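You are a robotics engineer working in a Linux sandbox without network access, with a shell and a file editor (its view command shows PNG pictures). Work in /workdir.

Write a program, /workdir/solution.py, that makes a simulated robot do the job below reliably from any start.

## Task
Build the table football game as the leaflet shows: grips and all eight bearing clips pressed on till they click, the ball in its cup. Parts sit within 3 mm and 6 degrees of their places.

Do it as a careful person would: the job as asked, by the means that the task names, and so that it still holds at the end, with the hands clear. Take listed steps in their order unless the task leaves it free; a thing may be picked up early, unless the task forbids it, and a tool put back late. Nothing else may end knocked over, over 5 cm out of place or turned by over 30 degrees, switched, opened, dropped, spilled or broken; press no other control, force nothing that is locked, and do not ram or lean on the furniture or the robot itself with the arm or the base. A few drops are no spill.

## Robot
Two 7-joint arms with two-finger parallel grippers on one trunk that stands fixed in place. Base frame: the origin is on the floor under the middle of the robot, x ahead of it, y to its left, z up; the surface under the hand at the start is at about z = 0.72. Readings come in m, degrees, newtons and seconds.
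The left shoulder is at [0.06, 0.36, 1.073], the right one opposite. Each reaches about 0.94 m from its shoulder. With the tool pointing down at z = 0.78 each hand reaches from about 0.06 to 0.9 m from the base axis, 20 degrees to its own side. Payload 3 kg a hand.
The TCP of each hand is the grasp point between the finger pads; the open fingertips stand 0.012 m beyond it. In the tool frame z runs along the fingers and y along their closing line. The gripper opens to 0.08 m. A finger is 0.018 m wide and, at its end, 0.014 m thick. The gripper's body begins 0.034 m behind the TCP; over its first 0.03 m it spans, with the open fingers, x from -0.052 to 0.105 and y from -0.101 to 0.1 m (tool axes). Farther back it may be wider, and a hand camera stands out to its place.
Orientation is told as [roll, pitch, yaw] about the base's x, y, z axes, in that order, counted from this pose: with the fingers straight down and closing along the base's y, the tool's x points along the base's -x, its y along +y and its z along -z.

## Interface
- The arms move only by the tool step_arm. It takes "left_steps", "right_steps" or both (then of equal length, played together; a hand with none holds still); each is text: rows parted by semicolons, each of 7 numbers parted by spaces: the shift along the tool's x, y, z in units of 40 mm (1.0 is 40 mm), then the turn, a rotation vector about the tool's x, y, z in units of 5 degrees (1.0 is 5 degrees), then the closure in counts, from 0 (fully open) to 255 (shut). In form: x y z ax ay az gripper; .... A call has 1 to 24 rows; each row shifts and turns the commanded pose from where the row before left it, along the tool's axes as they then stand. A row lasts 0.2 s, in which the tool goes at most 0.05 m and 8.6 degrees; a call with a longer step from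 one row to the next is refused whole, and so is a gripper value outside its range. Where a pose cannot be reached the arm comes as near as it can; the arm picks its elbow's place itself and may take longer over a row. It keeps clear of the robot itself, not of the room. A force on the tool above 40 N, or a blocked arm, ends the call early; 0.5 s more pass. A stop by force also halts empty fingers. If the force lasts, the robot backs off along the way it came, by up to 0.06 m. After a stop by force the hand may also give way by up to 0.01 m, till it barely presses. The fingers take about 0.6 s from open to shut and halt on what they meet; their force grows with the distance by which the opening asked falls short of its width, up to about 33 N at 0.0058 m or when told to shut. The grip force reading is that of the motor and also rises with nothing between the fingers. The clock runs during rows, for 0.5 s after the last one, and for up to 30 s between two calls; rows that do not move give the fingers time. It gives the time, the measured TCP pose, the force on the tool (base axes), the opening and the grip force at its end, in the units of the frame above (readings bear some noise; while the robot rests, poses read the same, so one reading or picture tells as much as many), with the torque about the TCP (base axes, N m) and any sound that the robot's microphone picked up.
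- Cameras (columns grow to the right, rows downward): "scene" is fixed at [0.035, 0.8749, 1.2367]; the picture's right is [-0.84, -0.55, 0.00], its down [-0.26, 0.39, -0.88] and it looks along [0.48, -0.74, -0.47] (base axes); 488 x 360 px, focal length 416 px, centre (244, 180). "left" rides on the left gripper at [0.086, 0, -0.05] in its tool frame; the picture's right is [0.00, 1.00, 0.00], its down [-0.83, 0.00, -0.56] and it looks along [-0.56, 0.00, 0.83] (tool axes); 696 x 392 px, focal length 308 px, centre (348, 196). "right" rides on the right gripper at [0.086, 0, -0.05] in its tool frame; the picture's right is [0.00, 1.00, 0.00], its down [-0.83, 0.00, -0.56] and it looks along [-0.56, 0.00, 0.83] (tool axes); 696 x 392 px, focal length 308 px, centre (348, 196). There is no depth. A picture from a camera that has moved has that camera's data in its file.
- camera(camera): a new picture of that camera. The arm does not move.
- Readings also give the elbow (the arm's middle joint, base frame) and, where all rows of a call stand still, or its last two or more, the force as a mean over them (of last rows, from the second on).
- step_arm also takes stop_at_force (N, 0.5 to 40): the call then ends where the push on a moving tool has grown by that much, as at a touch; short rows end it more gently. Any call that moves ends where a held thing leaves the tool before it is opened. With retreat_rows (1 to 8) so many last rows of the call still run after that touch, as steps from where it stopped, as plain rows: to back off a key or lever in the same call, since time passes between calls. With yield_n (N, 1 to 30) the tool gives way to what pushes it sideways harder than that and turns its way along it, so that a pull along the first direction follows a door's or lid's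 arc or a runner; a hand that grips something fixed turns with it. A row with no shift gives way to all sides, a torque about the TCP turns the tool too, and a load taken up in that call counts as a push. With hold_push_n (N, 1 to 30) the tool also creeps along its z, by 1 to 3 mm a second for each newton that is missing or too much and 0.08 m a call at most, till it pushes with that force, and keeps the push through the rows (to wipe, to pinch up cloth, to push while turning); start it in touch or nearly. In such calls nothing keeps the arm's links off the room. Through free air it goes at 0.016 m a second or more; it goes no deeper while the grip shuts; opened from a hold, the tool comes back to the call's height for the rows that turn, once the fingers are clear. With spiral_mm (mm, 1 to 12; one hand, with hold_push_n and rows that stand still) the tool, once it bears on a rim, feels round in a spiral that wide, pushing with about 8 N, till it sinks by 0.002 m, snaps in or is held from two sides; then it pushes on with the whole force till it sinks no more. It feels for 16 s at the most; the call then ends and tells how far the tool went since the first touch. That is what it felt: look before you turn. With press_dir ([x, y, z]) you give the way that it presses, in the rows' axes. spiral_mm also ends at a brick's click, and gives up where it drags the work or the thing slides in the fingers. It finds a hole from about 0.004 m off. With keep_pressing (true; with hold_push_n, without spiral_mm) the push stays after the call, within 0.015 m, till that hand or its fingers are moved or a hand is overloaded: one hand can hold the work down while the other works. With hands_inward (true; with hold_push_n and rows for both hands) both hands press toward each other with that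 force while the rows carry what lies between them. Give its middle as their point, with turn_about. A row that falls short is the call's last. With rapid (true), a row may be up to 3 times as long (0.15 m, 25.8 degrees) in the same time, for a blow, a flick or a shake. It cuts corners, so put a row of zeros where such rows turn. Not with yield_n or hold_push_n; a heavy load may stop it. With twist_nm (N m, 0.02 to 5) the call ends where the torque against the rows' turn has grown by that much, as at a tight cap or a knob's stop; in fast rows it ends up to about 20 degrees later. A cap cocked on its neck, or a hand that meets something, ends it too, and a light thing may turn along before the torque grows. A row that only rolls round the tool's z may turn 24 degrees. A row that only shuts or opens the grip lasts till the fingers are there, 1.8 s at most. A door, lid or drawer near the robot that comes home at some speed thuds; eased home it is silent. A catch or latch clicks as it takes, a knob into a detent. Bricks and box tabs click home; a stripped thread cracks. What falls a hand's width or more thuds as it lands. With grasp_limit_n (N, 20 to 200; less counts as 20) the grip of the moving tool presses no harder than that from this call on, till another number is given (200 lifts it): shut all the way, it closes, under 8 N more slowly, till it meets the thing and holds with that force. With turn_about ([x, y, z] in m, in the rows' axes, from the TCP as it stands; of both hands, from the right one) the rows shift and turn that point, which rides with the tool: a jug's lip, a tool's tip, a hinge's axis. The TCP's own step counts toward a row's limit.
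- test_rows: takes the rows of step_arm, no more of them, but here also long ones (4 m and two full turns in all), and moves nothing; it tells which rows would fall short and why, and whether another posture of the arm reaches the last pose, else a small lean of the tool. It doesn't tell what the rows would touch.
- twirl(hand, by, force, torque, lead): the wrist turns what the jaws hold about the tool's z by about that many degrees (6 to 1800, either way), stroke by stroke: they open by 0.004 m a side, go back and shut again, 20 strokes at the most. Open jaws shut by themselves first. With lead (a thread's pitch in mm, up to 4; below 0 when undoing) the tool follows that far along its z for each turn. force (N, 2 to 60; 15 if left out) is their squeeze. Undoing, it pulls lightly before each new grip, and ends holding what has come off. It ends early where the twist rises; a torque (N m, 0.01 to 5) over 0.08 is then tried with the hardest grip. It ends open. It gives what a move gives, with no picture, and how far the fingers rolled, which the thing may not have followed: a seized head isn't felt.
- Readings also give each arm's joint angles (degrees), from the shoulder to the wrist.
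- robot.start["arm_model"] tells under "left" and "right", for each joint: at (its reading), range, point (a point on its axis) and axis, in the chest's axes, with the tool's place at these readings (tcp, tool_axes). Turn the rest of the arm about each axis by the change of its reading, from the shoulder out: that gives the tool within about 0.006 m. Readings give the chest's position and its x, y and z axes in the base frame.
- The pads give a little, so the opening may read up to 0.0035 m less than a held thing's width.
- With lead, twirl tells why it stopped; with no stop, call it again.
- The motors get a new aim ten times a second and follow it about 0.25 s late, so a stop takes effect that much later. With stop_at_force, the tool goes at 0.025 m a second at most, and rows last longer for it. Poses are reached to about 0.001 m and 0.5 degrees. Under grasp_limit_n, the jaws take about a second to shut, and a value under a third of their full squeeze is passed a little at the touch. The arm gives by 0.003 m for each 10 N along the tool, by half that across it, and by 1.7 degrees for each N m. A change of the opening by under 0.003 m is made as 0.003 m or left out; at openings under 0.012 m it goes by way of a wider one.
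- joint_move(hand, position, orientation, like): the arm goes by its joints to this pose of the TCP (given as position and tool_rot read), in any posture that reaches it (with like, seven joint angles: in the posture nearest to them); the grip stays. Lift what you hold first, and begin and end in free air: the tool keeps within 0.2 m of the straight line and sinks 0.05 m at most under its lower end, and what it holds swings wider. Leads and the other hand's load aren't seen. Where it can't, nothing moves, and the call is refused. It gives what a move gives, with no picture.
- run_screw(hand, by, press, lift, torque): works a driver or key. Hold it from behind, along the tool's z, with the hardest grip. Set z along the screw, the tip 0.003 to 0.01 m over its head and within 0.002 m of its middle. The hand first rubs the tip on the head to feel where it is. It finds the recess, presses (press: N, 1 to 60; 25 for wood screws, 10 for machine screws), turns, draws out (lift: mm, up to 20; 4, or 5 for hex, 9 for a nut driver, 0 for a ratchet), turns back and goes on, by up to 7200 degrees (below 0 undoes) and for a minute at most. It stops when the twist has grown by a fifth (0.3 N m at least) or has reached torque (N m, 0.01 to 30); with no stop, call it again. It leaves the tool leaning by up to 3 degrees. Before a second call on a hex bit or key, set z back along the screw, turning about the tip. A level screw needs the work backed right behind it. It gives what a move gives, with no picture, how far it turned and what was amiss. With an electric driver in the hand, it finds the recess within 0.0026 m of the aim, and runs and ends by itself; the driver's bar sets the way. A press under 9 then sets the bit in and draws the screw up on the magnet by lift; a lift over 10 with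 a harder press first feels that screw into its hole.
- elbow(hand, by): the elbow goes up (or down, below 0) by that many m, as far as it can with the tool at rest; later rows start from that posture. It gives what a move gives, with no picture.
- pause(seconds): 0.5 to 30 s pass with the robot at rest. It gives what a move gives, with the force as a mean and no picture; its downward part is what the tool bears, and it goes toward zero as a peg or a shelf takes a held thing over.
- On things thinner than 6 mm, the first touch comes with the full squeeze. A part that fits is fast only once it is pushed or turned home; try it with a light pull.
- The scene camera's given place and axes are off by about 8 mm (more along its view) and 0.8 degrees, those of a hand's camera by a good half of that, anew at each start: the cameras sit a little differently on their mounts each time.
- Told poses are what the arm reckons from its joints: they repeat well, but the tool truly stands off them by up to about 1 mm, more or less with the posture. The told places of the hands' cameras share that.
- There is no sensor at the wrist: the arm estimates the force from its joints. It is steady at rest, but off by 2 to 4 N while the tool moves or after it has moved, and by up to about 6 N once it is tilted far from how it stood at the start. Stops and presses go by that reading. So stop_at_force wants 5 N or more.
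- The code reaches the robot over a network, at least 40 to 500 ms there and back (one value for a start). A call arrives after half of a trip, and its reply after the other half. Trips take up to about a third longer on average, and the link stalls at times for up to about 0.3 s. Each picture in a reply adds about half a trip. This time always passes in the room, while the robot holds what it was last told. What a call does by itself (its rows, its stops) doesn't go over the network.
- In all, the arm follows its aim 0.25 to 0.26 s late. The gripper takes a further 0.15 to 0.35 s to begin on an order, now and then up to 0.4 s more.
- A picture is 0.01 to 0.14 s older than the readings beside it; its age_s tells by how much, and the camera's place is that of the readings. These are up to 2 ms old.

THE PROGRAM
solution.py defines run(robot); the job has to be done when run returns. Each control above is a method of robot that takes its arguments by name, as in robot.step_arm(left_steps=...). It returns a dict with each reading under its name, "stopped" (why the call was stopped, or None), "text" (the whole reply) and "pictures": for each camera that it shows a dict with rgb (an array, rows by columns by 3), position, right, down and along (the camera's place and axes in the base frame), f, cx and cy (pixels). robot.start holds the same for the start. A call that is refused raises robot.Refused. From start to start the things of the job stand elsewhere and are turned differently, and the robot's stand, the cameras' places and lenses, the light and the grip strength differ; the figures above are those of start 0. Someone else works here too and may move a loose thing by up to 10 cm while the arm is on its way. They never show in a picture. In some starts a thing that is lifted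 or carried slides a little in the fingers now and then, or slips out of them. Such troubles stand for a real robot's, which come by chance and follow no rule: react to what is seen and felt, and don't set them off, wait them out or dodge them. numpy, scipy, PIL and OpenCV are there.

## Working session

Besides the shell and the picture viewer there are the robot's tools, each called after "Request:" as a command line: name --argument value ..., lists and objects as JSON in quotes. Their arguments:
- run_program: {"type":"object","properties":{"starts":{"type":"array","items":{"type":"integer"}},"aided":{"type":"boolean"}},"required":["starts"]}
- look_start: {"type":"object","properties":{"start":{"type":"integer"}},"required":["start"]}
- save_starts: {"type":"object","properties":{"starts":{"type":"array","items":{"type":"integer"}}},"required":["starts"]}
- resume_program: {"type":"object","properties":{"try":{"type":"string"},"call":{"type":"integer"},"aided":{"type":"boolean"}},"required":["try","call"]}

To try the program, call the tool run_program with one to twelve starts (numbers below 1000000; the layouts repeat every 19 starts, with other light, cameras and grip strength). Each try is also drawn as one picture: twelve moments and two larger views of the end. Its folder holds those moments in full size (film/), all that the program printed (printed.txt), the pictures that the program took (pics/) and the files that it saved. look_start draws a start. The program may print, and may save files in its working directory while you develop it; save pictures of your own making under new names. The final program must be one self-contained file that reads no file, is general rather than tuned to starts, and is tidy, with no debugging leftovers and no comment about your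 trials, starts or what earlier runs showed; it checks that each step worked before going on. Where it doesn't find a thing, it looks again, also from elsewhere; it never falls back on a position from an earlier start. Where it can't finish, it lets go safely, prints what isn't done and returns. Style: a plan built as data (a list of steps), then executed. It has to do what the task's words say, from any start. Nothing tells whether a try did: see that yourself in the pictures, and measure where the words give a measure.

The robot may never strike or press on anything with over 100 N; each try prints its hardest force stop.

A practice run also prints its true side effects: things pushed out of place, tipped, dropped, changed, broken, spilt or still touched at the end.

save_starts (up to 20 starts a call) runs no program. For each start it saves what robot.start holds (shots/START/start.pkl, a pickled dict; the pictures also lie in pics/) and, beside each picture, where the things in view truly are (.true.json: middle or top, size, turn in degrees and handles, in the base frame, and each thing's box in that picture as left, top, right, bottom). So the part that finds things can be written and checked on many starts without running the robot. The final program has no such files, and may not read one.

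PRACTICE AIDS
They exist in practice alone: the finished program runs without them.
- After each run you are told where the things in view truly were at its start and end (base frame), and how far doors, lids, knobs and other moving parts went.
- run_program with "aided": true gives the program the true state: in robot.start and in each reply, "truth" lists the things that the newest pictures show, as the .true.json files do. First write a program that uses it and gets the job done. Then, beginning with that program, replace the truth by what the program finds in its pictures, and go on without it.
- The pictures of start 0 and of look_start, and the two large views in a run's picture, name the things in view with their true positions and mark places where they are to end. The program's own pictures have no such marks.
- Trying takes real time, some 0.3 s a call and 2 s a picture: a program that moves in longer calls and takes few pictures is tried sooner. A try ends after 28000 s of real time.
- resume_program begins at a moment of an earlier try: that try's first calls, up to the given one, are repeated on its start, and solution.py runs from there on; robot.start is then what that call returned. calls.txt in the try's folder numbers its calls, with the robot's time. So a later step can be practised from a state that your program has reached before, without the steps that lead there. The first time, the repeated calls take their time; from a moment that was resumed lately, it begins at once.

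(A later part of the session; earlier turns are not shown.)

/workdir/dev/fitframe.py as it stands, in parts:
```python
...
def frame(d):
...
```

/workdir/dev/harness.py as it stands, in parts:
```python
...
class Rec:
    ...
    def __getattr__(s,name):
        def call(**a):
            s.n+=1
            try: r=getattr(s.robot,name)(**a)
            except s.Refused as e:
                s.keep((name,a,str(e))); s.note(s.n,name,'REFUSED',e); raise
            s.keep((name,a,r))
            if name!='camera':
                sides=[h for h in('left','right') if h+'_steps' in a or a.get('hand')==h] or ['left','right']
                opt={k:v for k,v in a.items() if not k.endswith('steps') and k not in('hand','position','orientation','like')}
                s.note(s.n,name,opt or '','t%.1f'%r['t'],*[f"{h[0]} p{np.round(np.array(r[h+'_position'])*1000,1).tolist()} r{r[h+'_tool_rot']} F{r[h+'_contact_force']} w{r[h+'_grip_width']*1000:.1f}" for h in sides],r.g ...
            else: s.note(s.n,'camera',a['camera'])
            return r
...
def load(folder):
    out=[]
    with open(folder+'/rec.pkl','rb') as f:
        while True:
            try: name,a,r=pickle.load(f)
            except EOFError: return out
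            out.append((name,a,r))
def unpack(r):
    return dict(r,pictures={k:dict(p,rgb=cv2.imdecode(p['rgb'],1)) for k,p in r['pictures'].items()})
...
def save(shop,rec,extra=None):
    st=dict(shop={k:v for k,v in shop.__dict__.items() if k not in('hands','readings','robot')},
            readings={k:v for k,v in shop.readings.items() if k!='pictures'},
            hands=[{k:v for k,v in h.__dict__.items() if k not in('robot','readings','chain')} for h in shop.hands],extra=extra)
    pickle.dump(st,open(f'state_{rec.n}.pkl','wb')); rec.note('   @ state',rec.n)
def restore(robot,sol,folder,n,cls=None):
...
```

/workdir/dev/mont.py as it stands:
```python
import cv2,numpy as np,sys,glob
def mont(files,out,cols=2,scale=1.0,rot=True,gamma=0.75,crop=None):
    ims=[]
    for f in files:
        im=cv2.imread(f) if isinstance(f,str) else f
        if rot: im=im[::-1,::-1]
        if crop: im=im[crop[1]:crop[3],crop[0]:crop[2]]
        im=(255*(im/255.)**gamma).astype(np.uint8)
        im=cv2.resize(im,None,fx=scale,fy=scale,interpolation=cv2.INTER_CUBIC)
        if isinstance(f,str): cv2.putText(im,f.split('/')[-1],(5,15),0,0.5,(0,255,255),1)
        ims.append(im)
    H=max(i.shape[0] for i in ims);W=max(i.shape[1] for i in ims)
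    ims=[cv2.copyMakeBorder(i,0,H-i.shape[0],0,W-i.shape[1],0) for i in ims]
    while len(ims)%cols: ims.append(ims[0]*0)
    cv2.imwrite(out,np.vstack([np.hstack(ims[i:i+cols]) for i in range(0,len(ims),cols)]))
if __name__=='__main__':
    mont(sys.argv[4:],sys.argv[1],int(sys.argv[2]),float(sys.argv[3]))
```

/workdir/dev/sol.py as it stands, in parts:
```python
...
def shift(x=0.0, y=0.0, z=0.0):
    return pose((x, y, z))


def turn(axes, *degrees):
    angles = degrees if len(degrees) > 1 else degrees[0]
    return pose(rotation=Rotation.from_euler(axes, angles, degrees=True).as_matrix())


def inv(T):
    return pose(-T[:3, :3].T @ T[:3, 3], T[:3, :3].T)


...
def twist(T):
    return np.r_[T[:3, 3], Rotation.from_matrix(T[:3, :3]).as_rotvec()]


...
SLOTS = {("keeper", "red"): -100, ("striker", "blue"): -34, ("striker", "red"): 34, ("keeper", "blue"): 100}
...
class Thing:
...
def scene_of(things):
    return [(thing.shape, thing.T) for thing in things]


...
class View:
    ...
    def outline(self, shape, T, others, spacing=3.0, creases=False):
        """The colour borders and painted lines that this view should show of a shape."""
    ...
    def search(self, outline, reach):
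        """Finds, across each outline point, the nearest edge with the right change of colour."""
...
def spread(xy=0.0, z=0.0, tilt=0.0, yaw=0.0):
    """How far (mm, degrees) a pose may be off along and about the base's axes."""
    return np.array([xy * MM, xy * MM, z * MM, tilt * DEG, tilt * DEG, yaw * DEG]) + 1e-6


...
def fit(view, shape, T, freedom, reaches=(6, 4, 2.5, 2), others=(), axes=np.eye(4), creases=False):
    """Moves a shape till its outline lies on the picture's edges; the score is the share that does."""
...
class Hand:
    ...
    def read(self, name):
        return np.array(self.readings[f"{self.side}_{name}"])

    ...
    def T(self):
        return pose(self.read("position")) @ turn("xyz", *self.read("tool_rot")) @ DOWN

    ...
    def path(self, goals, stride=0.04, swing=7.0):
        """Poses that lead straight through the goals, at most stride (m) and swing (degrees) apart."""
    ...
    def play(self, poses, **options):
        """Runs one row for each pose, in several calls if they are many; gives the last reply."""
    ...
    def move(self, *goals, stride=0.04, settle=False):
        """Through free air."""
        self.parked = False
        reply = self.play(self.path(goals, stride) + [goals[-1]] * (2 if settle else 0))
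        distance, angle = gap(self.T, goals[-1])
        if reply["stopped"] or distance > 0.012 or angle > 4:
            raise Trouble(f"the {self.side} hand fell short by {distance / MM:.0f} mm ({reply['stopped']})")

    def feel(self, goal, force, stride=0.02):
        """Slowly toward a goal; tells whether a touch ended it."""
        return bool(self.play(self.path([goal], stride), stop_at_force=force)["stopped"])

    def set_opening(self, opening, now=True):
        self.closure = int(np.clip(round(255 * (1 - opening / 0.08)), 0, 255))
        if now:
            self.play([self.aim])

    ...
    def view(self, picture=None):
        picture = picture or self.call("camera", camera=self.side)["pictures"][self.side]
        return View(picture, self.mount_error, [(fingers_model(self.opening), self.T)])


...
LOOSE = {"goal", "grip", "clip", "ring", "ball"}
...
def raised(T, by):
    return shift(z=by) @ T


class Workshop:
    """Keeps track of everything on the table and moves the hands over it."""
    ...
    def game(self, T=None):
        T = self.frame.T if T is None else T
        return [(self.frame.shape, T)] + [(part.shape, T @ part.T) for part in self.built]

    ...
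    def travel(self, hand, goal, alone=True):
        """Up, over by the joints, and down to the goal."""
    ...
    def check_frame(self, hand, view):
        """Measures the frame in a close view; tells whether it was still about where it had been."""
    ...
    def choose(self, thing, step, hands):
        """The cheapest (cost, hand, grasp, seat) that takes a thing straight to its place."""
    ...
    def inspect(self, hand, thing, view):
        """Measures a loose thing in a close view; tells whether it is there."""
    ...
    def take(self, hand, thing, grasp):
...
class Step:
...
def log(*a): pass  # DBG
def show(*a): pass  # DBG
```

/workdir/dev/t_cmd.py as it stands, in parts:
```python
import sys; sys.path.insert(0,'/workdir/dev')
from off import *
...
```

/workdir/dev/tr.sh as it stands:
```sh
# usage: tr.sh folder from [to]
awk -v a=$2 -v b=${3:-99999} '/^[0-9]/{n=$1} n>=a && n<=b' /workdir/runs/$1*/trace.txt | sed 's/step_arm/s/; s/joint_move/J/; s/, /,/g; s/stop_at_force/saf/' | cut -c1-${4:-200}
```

View /workdir/tmp/a.png

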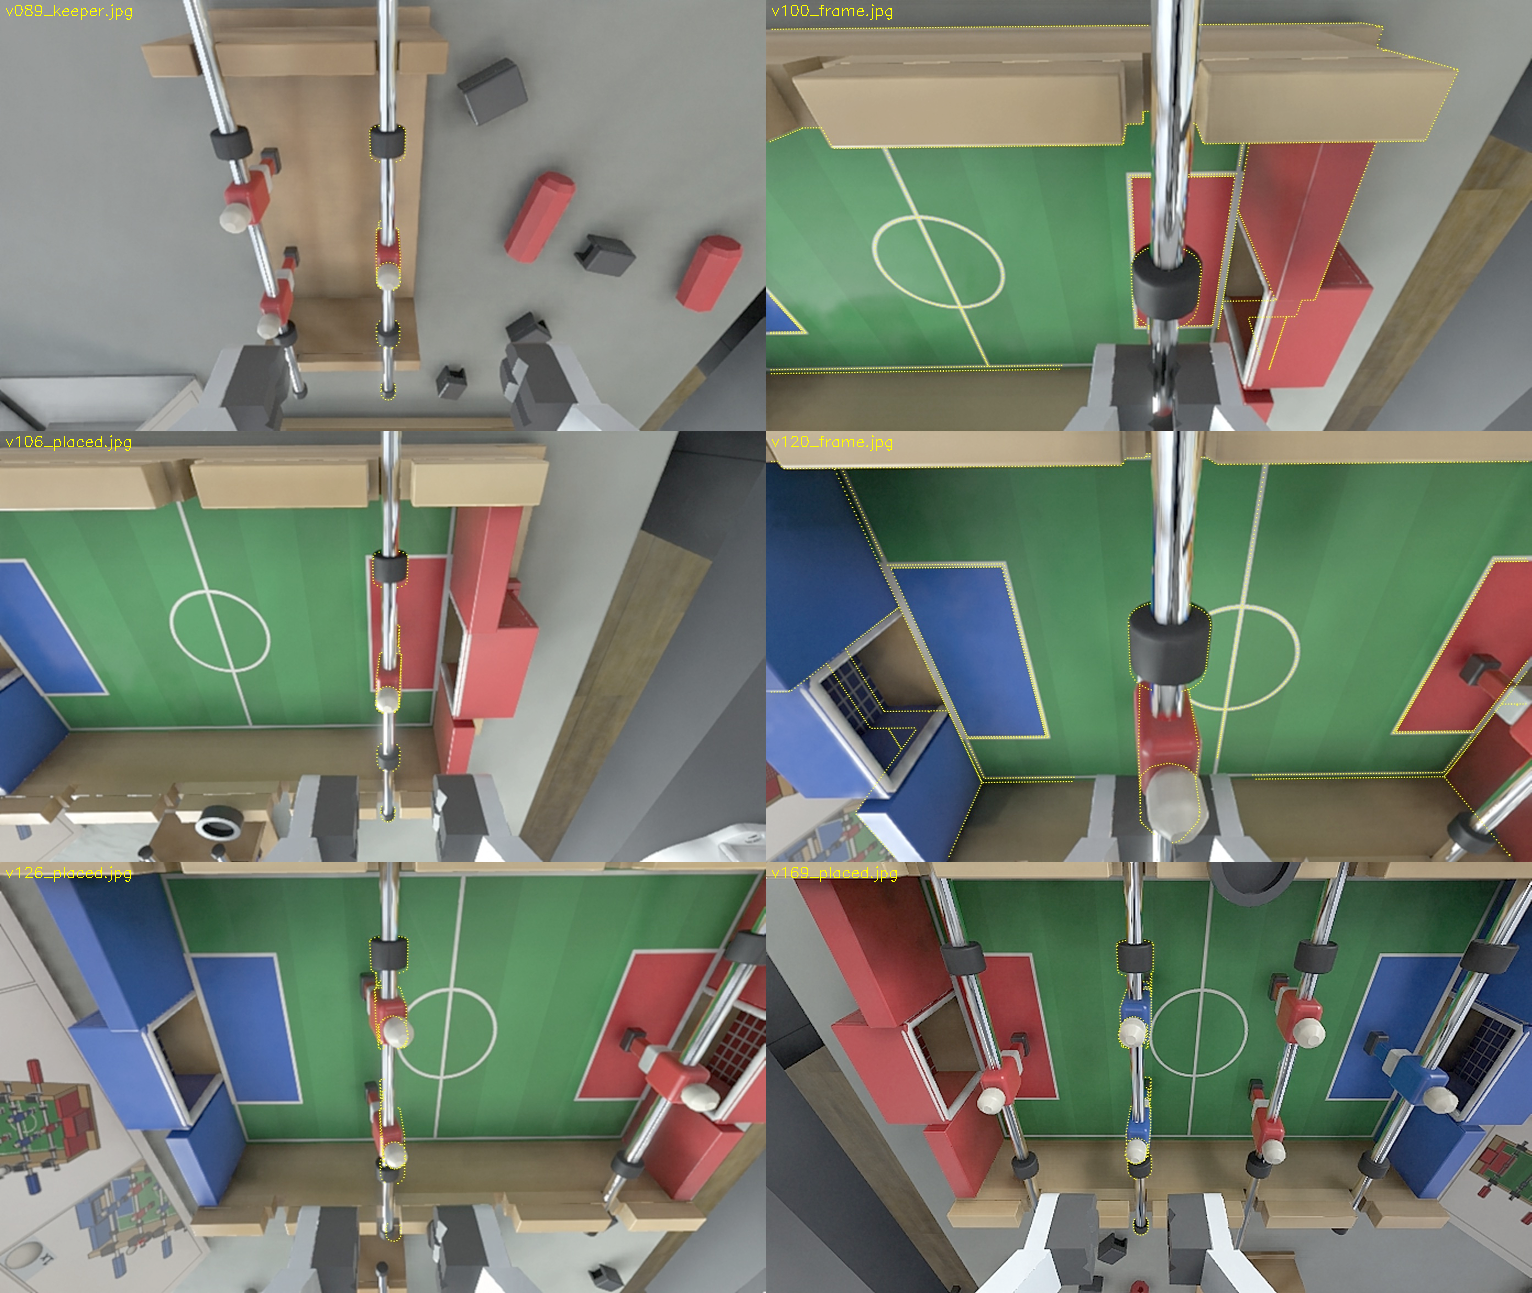

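```bash
cd /workdir && cat > solution.py <<'E'
import sys; sys.path.insert(0,'/workdir/dev')
import sol,harness
from sol import *
def run(robot):
    shop,robot,_=harness.restore(robot,sol,'013_start0',169); log=sol.log
    shop.things=[t for t in shop.things if t.kind not in LOOSE or (t.score>0.6 and abs(t.T[1,3])<0.6)]
    for k,step in enumerate([Step('clip',rod=r,wall=w) for w in (-1,1) for r in SLOTS][:4]):
        opts=[(shop.choose(t,step,shop.hands),t) for t in shop.things if t.kind=='clip']
        (cost,hand,grasp,seat),thing=min(opts,key=lambda o:o[0][0]); log('choose',[round(o[0][0],1) for o in opts],hand.side,grasp.T[:3,3])
        hand.set_opening(0.06,now=False)
        shop.travel(hand,raised(thing.T@grasp.T,0.05))
        shop.inspect(hand,thing,hand.view())
        shop.take(hand,thing,grasp)
        hand.move(raised(hand.aim,0.07),settle=True); v=hand.view(); sol.show(v,[(hand.held.shape,hand.T@hand.held.T)],'held')
        for _ in range(2):
            shop.travel(hand,raised(shop.frame.T@seat@inv(hand.held.T),0.05))
            F=shop.check_frame(hand,hand.view())
            if F is not None: break
        hand.move(raised(F@seat@inv(hand.held.T),0.016),settle=True)
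        v=hand.view(); F=shop.check_frame(hand,v)
        r=fit(v,hand.held.shape,hand.T@hand.held.T,spread(2,2,2,2),others=shop.game()); log('inhand',r.score,r.count,twist(inv(hand.T@hand.held.T)@r.T)*1000)
        goal=F@seat@inv(hand.held.T); log('goal',goal[:3,3]*1000)
        hand.move(raised(goal,0.014),settle=True)
        harness.save(shop,robot,(hand.side,seat,F))
        hand.feel(raised(goal,-0.003),6,0.003)
        sol.show(hand.view(),[],'touch')
        z0=hand.aim[2,3]-goal[2,3]
        if k%2==0:
          for z in np.arange(min(z0,0.009),-0.0085,-0.0015):
            r=hand.play([raised(goal,z)]*2); log('z',z*1000)
            if r['stopped'] or abs(hand.read('contact_force')[2])>32: break
        else:
            r=hand.play([hand.aim]*10,hold_push_n=28); log(r['text'].replace('\n','|')[-400:])
        sol.show(hand.view(),[],'pushed')
        hand.set_opening(0.028); hand.held=None
        hand.aim=hand.T
        hand.move(raised(goal,0.04),settle=True)
        v=hand.view(); r=fit(v,thing.shape,F@seat,spread(2,2,2,2),others=shop.game()); log('placed',r.score,twist(inv(F@seat)@r.T)*1000)
        sol.show(v,[(thing.shape,r.T)],'placed')
        shop.built.append(Thing(step.kind,step.team,seat))
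        harness.save(shop,robot)
E
```

```text
(no output)
```

Request:
resume_program --try "013_start0" --call 169 --aided true

```text
start 0: the program crashed; ended at 386 s after 111 calls; force stops 0; side effects: none; picture: runs/014_start0/film.png
truly, at the start (base frame, m): table football frame middle [0.498, 0.045, 0.763], turned -91.0 degrees; keeper rod middle [0.54, -0.338, 0.763], turned 90.0 degrees; striker rod middle [0.6, -0.338, 0.763], turned -90.0 degrees; red goal middle [0.587, -0.155, 0.744], turned 88.0 degrees; striker rod middle [0.54, 0.358, 0.763], turned 90.0 degrees; keeper rod middle [0.6, 0.358, 0.763], turned -90.0 degrees; blue goal middle [0.391, 0.344, 0.744], turned 151.0 degrees; game ball middle [0.695, 0.374, 0.73], turned 124.0 degrees; rod grip middle [0.448, -0.315, 0.73], turned 137.0 degrees; rod grip middle [0.32, -0.267, 0.73], turned 157.0 degrees; bearing clip middle [0.428, -0.203, 0.729], turned -38.0 degrees; bearing clip middle [0.482, -0.132, 0.729], turned 164.0 degrees; bearing clip middle [0.396, -0.283, 0.729], turned -104.0 degrees; bearing clip middle [0.488, -0.389, 0.729], turned -61.0 degrees; rod grip middle [0.453, 0.271, 0.73], turned -61.0 degrees; rod grip middle [0.427, 0.448, 0.73], turned -55.0 degrees
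truly, at the end (base frame, m): table football frame middle [0.498, 0.045, 0.763], turned -91.0 degrees; keeper rod middle [0.401, 0.029, 0.771], turned -1.0 degrees; striker rod middle [0.532, 0.027, 0.771], turned -1.0 degrees; red goal middle [0.346, 0.044, 0.757], turned 89.0 degrees; striker rod middle [0.464, 0.055, 0.771], turned -1.0 degrees; keeper rod middle [0.599, 0.052, 0.771], turned 179.0 degrees; blue goal middle [0.651, 0.038, 0.757], turned -91.0 degrees; game ball middle [0.695, 0.374, 0.73], turned 124.0 degrees; rod grip middle [0.448, -0.315, 0.73], turned 137.0 degrees; rod grip middle [0.32, -0.267, 0.73], turned 157.0 degrees; bearing clip middle [0.428, -0.203, 0.729], turned -38.0 degrees; bearing clip middle [0.482, -0.132, 0.729], turned 164.0 degrees; bearing clip middle [0.462, -0.049, 0.796], turned 89.0 degrees; bearing clip middle [0.488, -0.389, 0.729], turned -61.0 degrees; rod grip middle [0.453, 0.271, 0.73], turned -61.0 degrees; rod grip middle [0.427, 0.448, 0.73], turned -55.0 degrees
Traceback (most recent call last):
  File "solution.py", line 37, in run
    hand.move(raised(goal,0.04),settle=True)
    ~~~~~~~~~^^^^^^^^^^^^^^^^^^^^^^^^^^^^^^^
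  File "/workdir/dev/sol.py", line 873, in move
    raise Trouble(f"the {self.side} hand fell short by {distance / MM:.0f} mm ({reply['stopped']})")
sol.Trouble: the left hand fell short by 15 mm (None)
```

```bash
cd /workdir && sh dev/tr.sh 014_start0 170 999 170 | grep -vE " J |camera" | sed 's/ r\[[^]]*\]//'
```

```text
171 s  t246.1 l p[400.3,520.0,1040.3] F[-0.9,0.8,-0.2] w20.5 
173 s  t251.3 r p[347.1,229.1,786.0] F[0.2,-0.6,-0.2] w60.4 
   # inspect clip 0.59  [0.31,0.81,-0.83,0.0,-0.0,-42.13]
175 s  t252.8 r p[346.6,228.7,784.9] F[1.7,-0.1,-0.2] w30.4 
176 s {'saf': 7} t255.4 r p[346.5,229.0,735.5] F[0.7,-1.2,0.9] w30.4 
177 s  t256.6 r p[346.5,228.9,735.4] F[0.7,-1.2,0.8] w18.5 
   # held [-0.01,0.16,-0.23,1.75,0.0,-0.53] 0.0185
178 s  t257.9 r p[346.3,228.4,805.2] F[-0.7,0.6,-1.7] w18.5 
180 s  t259.1 r p[346.3,228.4,869.9] F[0.0,0.0,-0.8] w18.5 
182 s  t262.3 r p[397.5,-48.0,852.9] F[0.0,-0.1,0.6] w18.5 
   # frame 0.85 888 [-0.72,-0.17,0.09,0.96,2.54,-4.06]
184 s  t264.2 r p[396.2,-47.2,818.8] F[-0.2,-0.7,-0.7] w18.2 
   # frame 0.87 764 [0.29,-0.28,0.2,1.47,2.81,-0.5]
   # inhand 0.777 47 [-0.41,0.34,0.3,0.17,13.89,-5.92]
   # goal [396.72,-47.73,803.18]
186 s  t265.9 r p[396.5,-47.7,817.4] F[0.3,-2.0,0.4] w18.2 
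   @ state 186
187 s {'saf': 6} t267.7 r p[396.9,-47.7,805.5] F[0.2,-2.4,1.0] w18.2 stopped in row 6 (right hand): the force on the tool changed by as much as was asked
189 s  t268.9 r p[396.9,-47.7,805.5] F[0.3,-2.7,0.8] w18.2 
   # z 2.325
190 s  t269.9 r p[397.0,-47.5,805.4] F[-0.7,-3.4,5.7] w18.2 
   # z 0.825
191 s  t270.9 r p[397.0,-47.3,805.3] F[-1.4,-4.2,8.3] w18.2 
   # z -0.675
192 s  t271.9 r p[397.0,-47.2,805.2] F[-2.8,-6.0,13.9] w18.2 
   # z -2.175
193 s  t272.9 r p[397.0,-47.2,805.2] F[-3.4,-6.7,16.3] w18.2 
   # z -3.675
194 s  t273.9 r p[396.3,-47.5,804.2] F[-4.5,-6.6,18.2] w18.2  heard=snap
   # z -5.175
195 s  t274.9 r p[396.3,-47.6,804.2] F[-4.4,-6.8,22.2] w18.2 
   # z -6.675
196 s  t275.8 r p[396.3,-47.5,804.2] F[-5.1,-7.6,25.1] w18.2 
   # z -8.175
198 s  t277.6 r p[396.3,-47.7,804.2] F[1.3,-1.8,0.6] w28.4 
199 s  t278.8 r p[397.3,-47.4,833.2] F[0.5,0.0,-1.7] w28.4 
   # placed 0.8534 [-3.16,0.15,-2.55,-8.09,7.03,-6.19]
   @ state 200
   # choose [np.float64(0.5),np.float64(1.2),inf,np.float64(0.5),np.float64(1.3),np.float64(3.2),np.float64(2.8)] left [0.0,-0.0,0.016]
201 s  t280.7 r p[397.7,-47.4,860.1] F[0.1,-1.2,-1.2] w28.4 
203 s  t284.3 r p[400.4,-520.0,1039.9] F[1.1,-0.7,0.5] w28.4 
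205 s  t289.2 l p[395.4,-282.8,786.2] F[-1.9,0.0,-0.8] w60.4 
   # inspect clip 0.91  [0.85,-0.2,-0.5,0.0,-0.0,16.12]
207 s  t290.7 l p[396.3,-283.5,785.1] F[-2.0,0.5,-1.0] w30.4 
208 s {'saf': 7} t293.3 l p[396.1,-282.9,735.2] F[-1.7,0.6,0.1] w30.4 
209 s  t294.5 l p[396.2,-282.8,735.3] F[-1.7,0.6,0.2] w18.5 
   # held [0.27,-0.35,0.2,-0.0,-1.75,1.53] 0.0185
210 s  t295.9 l p[396.5,-283.2,806.1] F[-2.3,0.3,0.6] w18.5 
212 s  t297.1 l p[395.5,-282.6,869.7] F[-1.5,-0.3,-0.8] w18.5 
214 s  t303.3 l p[462.7,-49.1,852.7] F[-1.6,0.0,0.7] w18.5 
   # frame 0.82 531 [0.22,0.22,0.25,-0.61,1.04,5.14]
216 s  t305.2 l p[463.5,-48.4,819.1] F[-1.7,0.7,0.2] w18.5 
   # frame 0.77 494 [-0.04,0.06,-0.15,1.48,0.53,1.2]
   # inhand 0.8092 61 [-3.01,0.39,-0.98,9.31,-41.28,-6.76]
   # goal [463.56,-49.05,802.14]
218 s  t307.0 l p[463.7,-48.6,816.6] F[-1.4,0.9,0.4] w18.5 
   @ state 218
219 s {'saf': 6} t309.0 l p[463.2,-48.9,803.8] F[-1.3,0.8,1.5] w18.5 stopped in row 6 (left hand): the force on the tool changed by as much as was asked;
221 s {'hold_push_n': 28} t311.8 l p[462.8,-49.2,802.6] F[-10.8,8.6,26.3] w18.5  heard=snap
   # .2,-1.06,-0.98]|right_torque: [0.06,0.04,0.14]|right_grip_width: 0.0284|right_finger_force: 0.0|right_joint angles: [-17.3,-28.6,-7.6,151.9,-4.5,56.7,-21.4]|right_el
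223 s  t313.9 l p[462.7,-49.1,802.6] F[-1.0,1.2,0.7] w28.4 
224 s  t315.1 l p[464.5,-48.7,831.2] F[-0.9,0.1,0.0] w28.4 
   # placed 0.8388 [-3.83,0.35,-2.15,-23.53,-12.38,-1.56]
   @ state 225
   # choose [np.float64(0.5),np.float64(1.2),inf,np.float64(1.2),np.float64(3.2),np.float64(2.8)] right [-0.0,0.0,0.016]
226 s  t316.9 l p[465.1,-48.0,858.8] F[-1.4,1.0,-1.6] w28.4 
228 s  t320.5 l p[399.9,520.4,1040.1] F[-2.2,0.7,-0.7] w28.4 
230 s  t325.4 r p[298.2,346.2,785.6] F[-0.6,-1.5,0.2] w60.4 
   # inspect clip 0.80  [1.61,0.6,-0.49,0.0,0.0,5.36]
232 s  t326.9 r p[296.2,346.6,785.6] F[0.6,-1.6,-0.8] w30.4 
233 s {'saf': 7} t329.5 r p[296.2,346.8,736.2] F[0.6,-1.4,0.6] w30.4 
234 s  t330.7 r p[296.6,346.5,735.5] F[0.2,-1.4,0.4] w18.5 
   # held [0.51,0.15,0.01,-0.0,1.75,-1.69] 0.0185
235 s  t332.1 r p[296.2,346.8,805.0] F[-0.4,-0.7,-0.4] w18.5 
237 s  t333.2 r p[296.3,347.1,869.5] F[1.0,-0.4,0.0] w18.5 
239 s  t337.7 r p[530.8,-49.8,852.6] F[0.7,-1.8,1.0] w18.5 
   # frame 0.66 797 [-0.61,0.23,0.56,-0.21,0.8,-5.99]
241 s  t339.6 r p[529.5,-50.3,819.0] F[-0.2,-1.2,0.2] w18.5 
   # frame 0.69 481 [0.03,0.22,0.34,-0.2,1.22,0.25]
   # inhand 0.8182 46 [0.05,0.26,0.94,2.39,-21.66,-6.12]
   # goal [529.74,-49.61,802.91]
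243 s  t341.5 r p[529.3,-50.0,817.4] F[-0.4,-1.1,0.2] w18.5 
   @ state 243
244 s {'saf': 6} t343.4 r p[530.3,-49.7,804.3] F[0.5,-1.0,1.0] w18.5 stopped in row 6 (right hand): the force on the tool changed by as much as was asked
246 s  t344.6 r p[530.3,-49.7,804.3] F[0.2,-1.0,1.1] w18.5 
   # z 1.3853
247 s  t345.6 r p[530.4,-49.8,804.2] F[0.0,-1.4,5.0] w18.5 
   # z -0.1147
248 s  t346.6 r p[530.3,-49.8,804.2] F[0.9,-0.5,6.4] w18.5 
   # z -1.6147
249 s  t347.6 r p[530.3,-49.8,804.2] F[0.5,-0.9,8.3] w18.5 
   # z -3.1147
250 s  t348.6 r p[530.5,-49.7,804.1] F[-0.7,-2.1,12.9] w18.5 
   # z -4.6147
251 s  t349.5 r p[530.6,-49.7,804.1] F[-0.8,-4.3,15.2] w18.5 
   # z -6.1147
252 s  t350.5 r p[530.8,-49.7,804.0] F[-2.1,-5.4,19.8] w18.5 
   # z -7.6147
254 s  t352.6 r p[530.5,-49.8,804.2] F[1.1,-1.6,-0.2] w28.4 
255 s  t353.8 r p[529.6,-49.6,833.6] F[0.3,0.6,-0.2] w28.4 
   # placed 0.8669 [3.59,-0.18,-1.46,6.88,-6.34,-8.39]
   @ state 256
   # choose [np.float64(1.2),inf,np.float64(1.2),np.float64(3.2),np.float64(2.8)] left [0.0,-0.0,0.016]
257 s  t355.4 r p[529.2,-49.8,860.3] F[-0.5,-1.0,-1.6] w28.4 
259 s  t358.7 r p[400.2,-520.0,1040.1] F[1.9,0.6,-0.7] w28.4 
261 s  t362.1 l p[376.7,518.5,786.0] F[-2.4,0.6,-0.8] w59.4 
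   # inspect clip 0.64  [-1.01,-0.67,-0.78,-0.0,-0.0,-6.24]
263 s  t363.6 l p[377.6,518.3,785.1] F[-2.6,0.3,-0.6] w30.4 
264 s {'saf': 7} t366.2 l p[377.7,518.5,735.6] F[-1.5,-0.4,-0.8] w30.4 
265 s  t367.4 l p[377.6,518.5,735.3] F[-1.9,-0.3,-1.0] w18.5 
   # held [-0.16,0.19,-0.08,-0.0,-0.0,2.89] 0.0185
266 s  t368.8 l p[377.4,518.3,805.6] F[-0.4,0.9,-0.2] w18.5 
268 s  t369.9 l p[377.0,517.9,869.9] F[-0.8,0.4,-0.4] w18.5 
270 s  t374.5 l p[596.0,-50.8,852.4] F[-1.8,0.4,-0.5] w18.5 
   # frame 0.67 642 [0.79,-1.03,0.12,0.42,0.18,4.47]
272 s  t376.3 l p[596.9,-51.3,818.3] F[-1.7,0.1,-1.1] w18.5 
   # frame 0.50 734 [-1.52,0.2,0.21,1.22,1.13,0.6]
   # inhand 0.6276 64 [-2.35,0.18,-0.81,-12.04,-47.97,-4.81]
   # goal [595.78,-51.39,802.67]
274 s  t378.2 l p[595.7,-51.0,816.6] F[-2.3,-0.2,-0.8] w18.5 
   @ state 274
275 s {'saf': 6} t380.1 l p[596.4,-51.5,804.0] F[-1.9,-0.7,0.9] w18.5 stopped in row 6 (left hand): the force on the tool changed by as much as was asked;
277 s {'hold_push_n': 28} t382.9 l p[596.8,-51.4,802.6] F[-9.0,6.7,27.5] w18.5  heard=snap
   # 2,-0.63,-1.02]|right_torque: [0.08,-0.17,0.05]|right_grip_width: 0.0284|right_finger_force: 0.1|right_joint angles: [-17.3,-28.8,-7.7,152.0,-4.6,56.5,-21.3]|right_el
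279 s  t384.9 l p[596.7,-51.2,802.5] F[-2.0,-0.5,-0.6] w28.4 
280 s  t386.3 l p[595.4,-51.8,827.9] F[-1.8,0.2,0.1] w28.4 
```

```bash
cd /workdir && python dev/mont.py tmp/a.png 2 0.55 runs/014_start0/v{174,185,200,217,273,278}*.jpg
```

```text
(no output)
```

View /workdir/tmp/a.png

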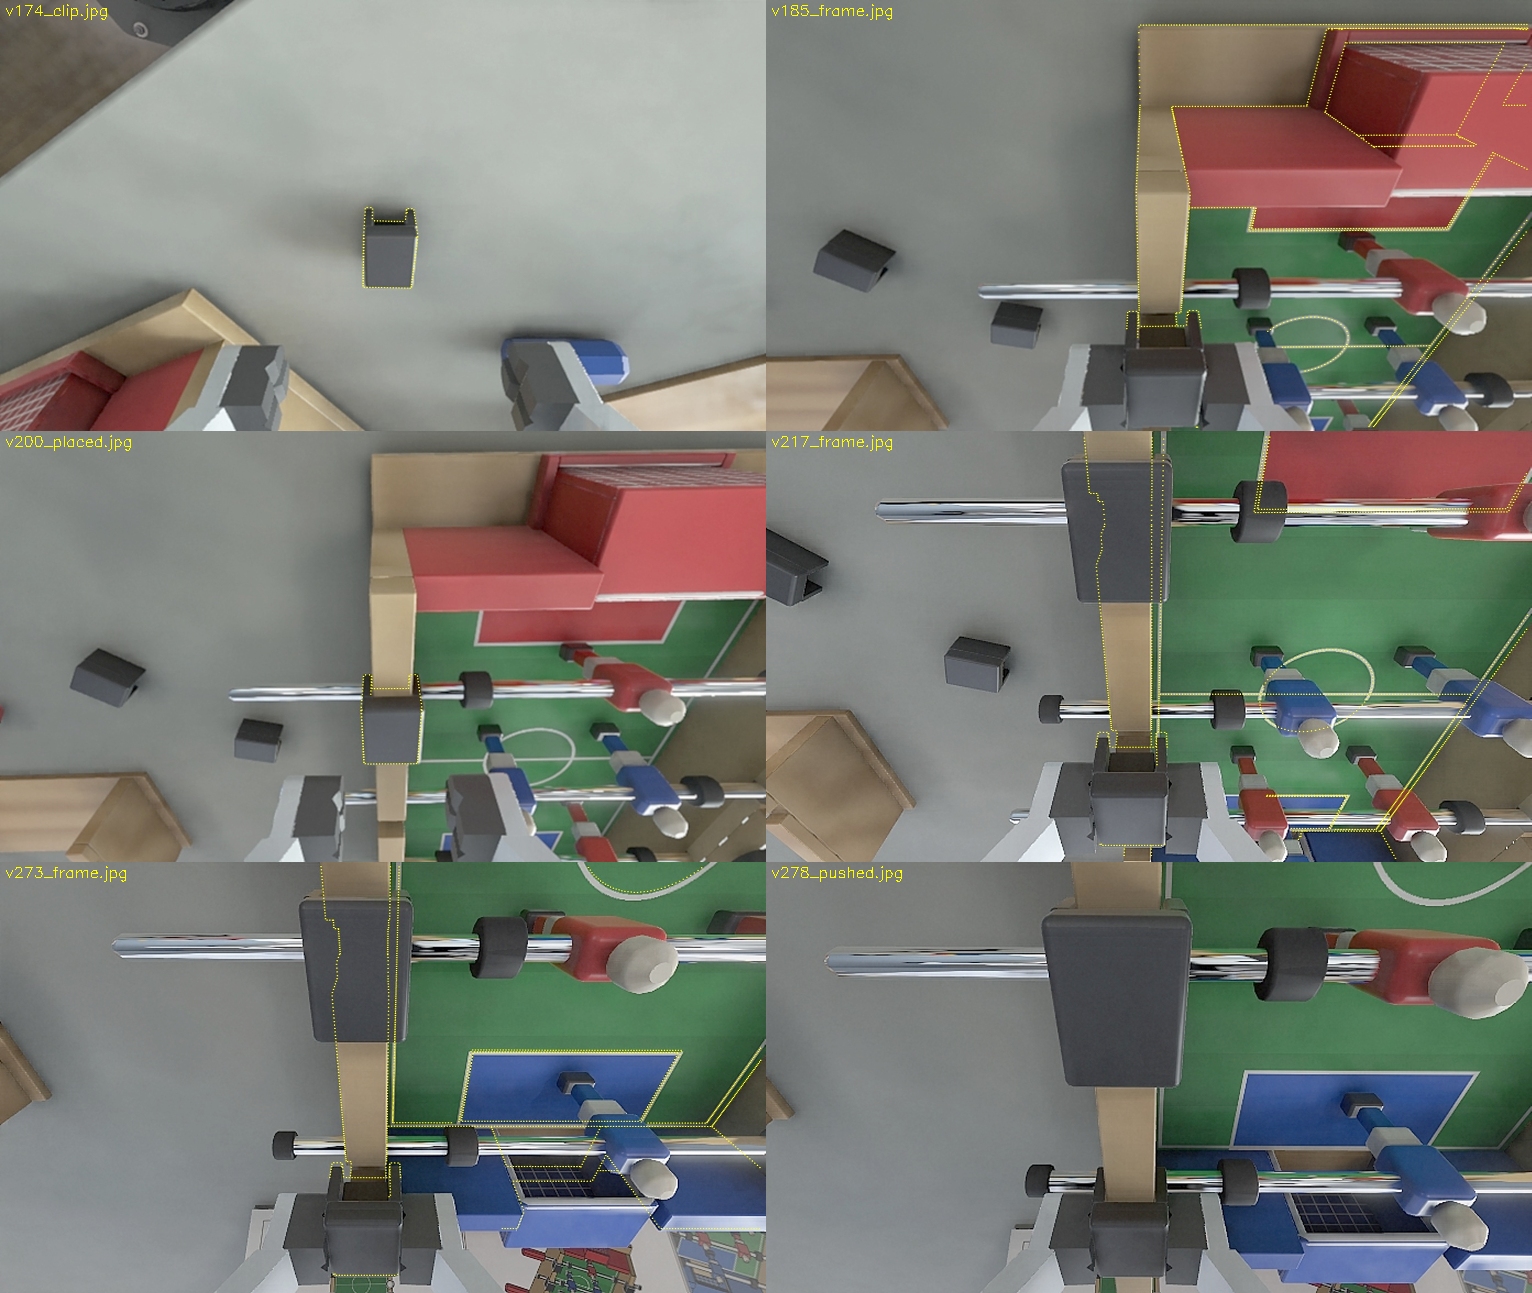

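```bash
cd /workdir && cat >> dev/off.py <<'E'
def residuals(view,shape,T,others,scale=2,reach=4,creases=False):
    im = (255 * (view.image[:, :, ::-1] / 255.) ** 0.8).astype(np.uint8)
    im = cv2.resize(im, None, fx=scale, fy=scale, interpolation=cv2.INTER_CUBIC)
    o=view.search(view.outline(shape,T,others,creases=creases),reach)
    for uv,n,d,s in zip(o.pixels,o.normals,o.offsets,o.strength):
        P=lambda p: tuple(int(v) for v in ((p + 0.5) * scale - 0.5) * 16)
        c=(255,0,255) if s<6 else (0,255,0) if abs(d)<0.6 else (0,255,255) if abs(d)<1.2 else (0,0,255)
        cv2.circle(im,P(uv),14,c,-1,cv2.LINE_AA,4)
        if s>=6 and abs(d)>0.6: cv2.line(im,P(uv),P(uv+n*d*4),c,1,cv2.LINE_AA,4)
    return im
def recall(folder,n,state):
    """(shop, hand, view) for camera call n of a recorded run; state = (folder,n) of a saved state"""
    import harness,sol
    st=pickle.load(open(glob.glob(f'/workdir/runs/{state[0]}*/state_{state[1]}.pkl')[0],'rb'))
    L=harness.load(glob.glob(f'/workdir/runs/{folder}*')[0])
    last=max(int(l.split()[0]) for l in open(glob.glob(f'/workdir/runs/{folder}*/trace.txt')[0]) if l[0].isdigit())
    k=len(L)-1-(last-n)
    class R: start=dict(st['readings']); Refused=Exception
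    shop=Workshop(R); shop.__dict__.update(st['shop'])
    for h,d in zip(shop.hands,st['hands']): h.__dict__.update(d)
    for name,a,r in L[1:k+1]:
        if isinstance(r,dict): shop.readings.update({x:y for x,y in r.items() if x!='pictures'})
    name,a,r=L[k]; hand=shop.hands[a['camera']=='right']
    return shop,hand,hand.view(harness.unpack(r)['pictures'][hand.side])
E
cat > tmp/a.py <<'E'
import sys; sys.path.insert(0,'/workdir/dev')
from off import *
ims=[]
for n in (271,273):
    shop,hand,v=recall('014_start0',n,('014_start0',274))
    others=scene_of(shop.things)+shop.game()[1:]+[(hand.held.shape,hand.T@hand.held.T)]
    T0=shift(0.4985,0.0414,0.72)@turn('z',-0.9)
    r=fit(v,shop.frame.shape,T0,spread(3,1,0.15,1.5),(12,8,5,3,2,2),others); print(r.score,r.count,twist(inv(T0)@r.T)*1000)
    ims.append(residuals(v,shop.frame.shape,r.T,others,reach=6))
mont(ims,'tmp/a.png',1,1,True,1)
E
python tmp/a.py
```

```text
0.6687244662193315 642 [ 0.259 -0.411  0.125  0.401  0.174  0.023]
0.4974464054787948 723 [-1.267 -0.235  0.2    0.854  0.63   0.599]
```

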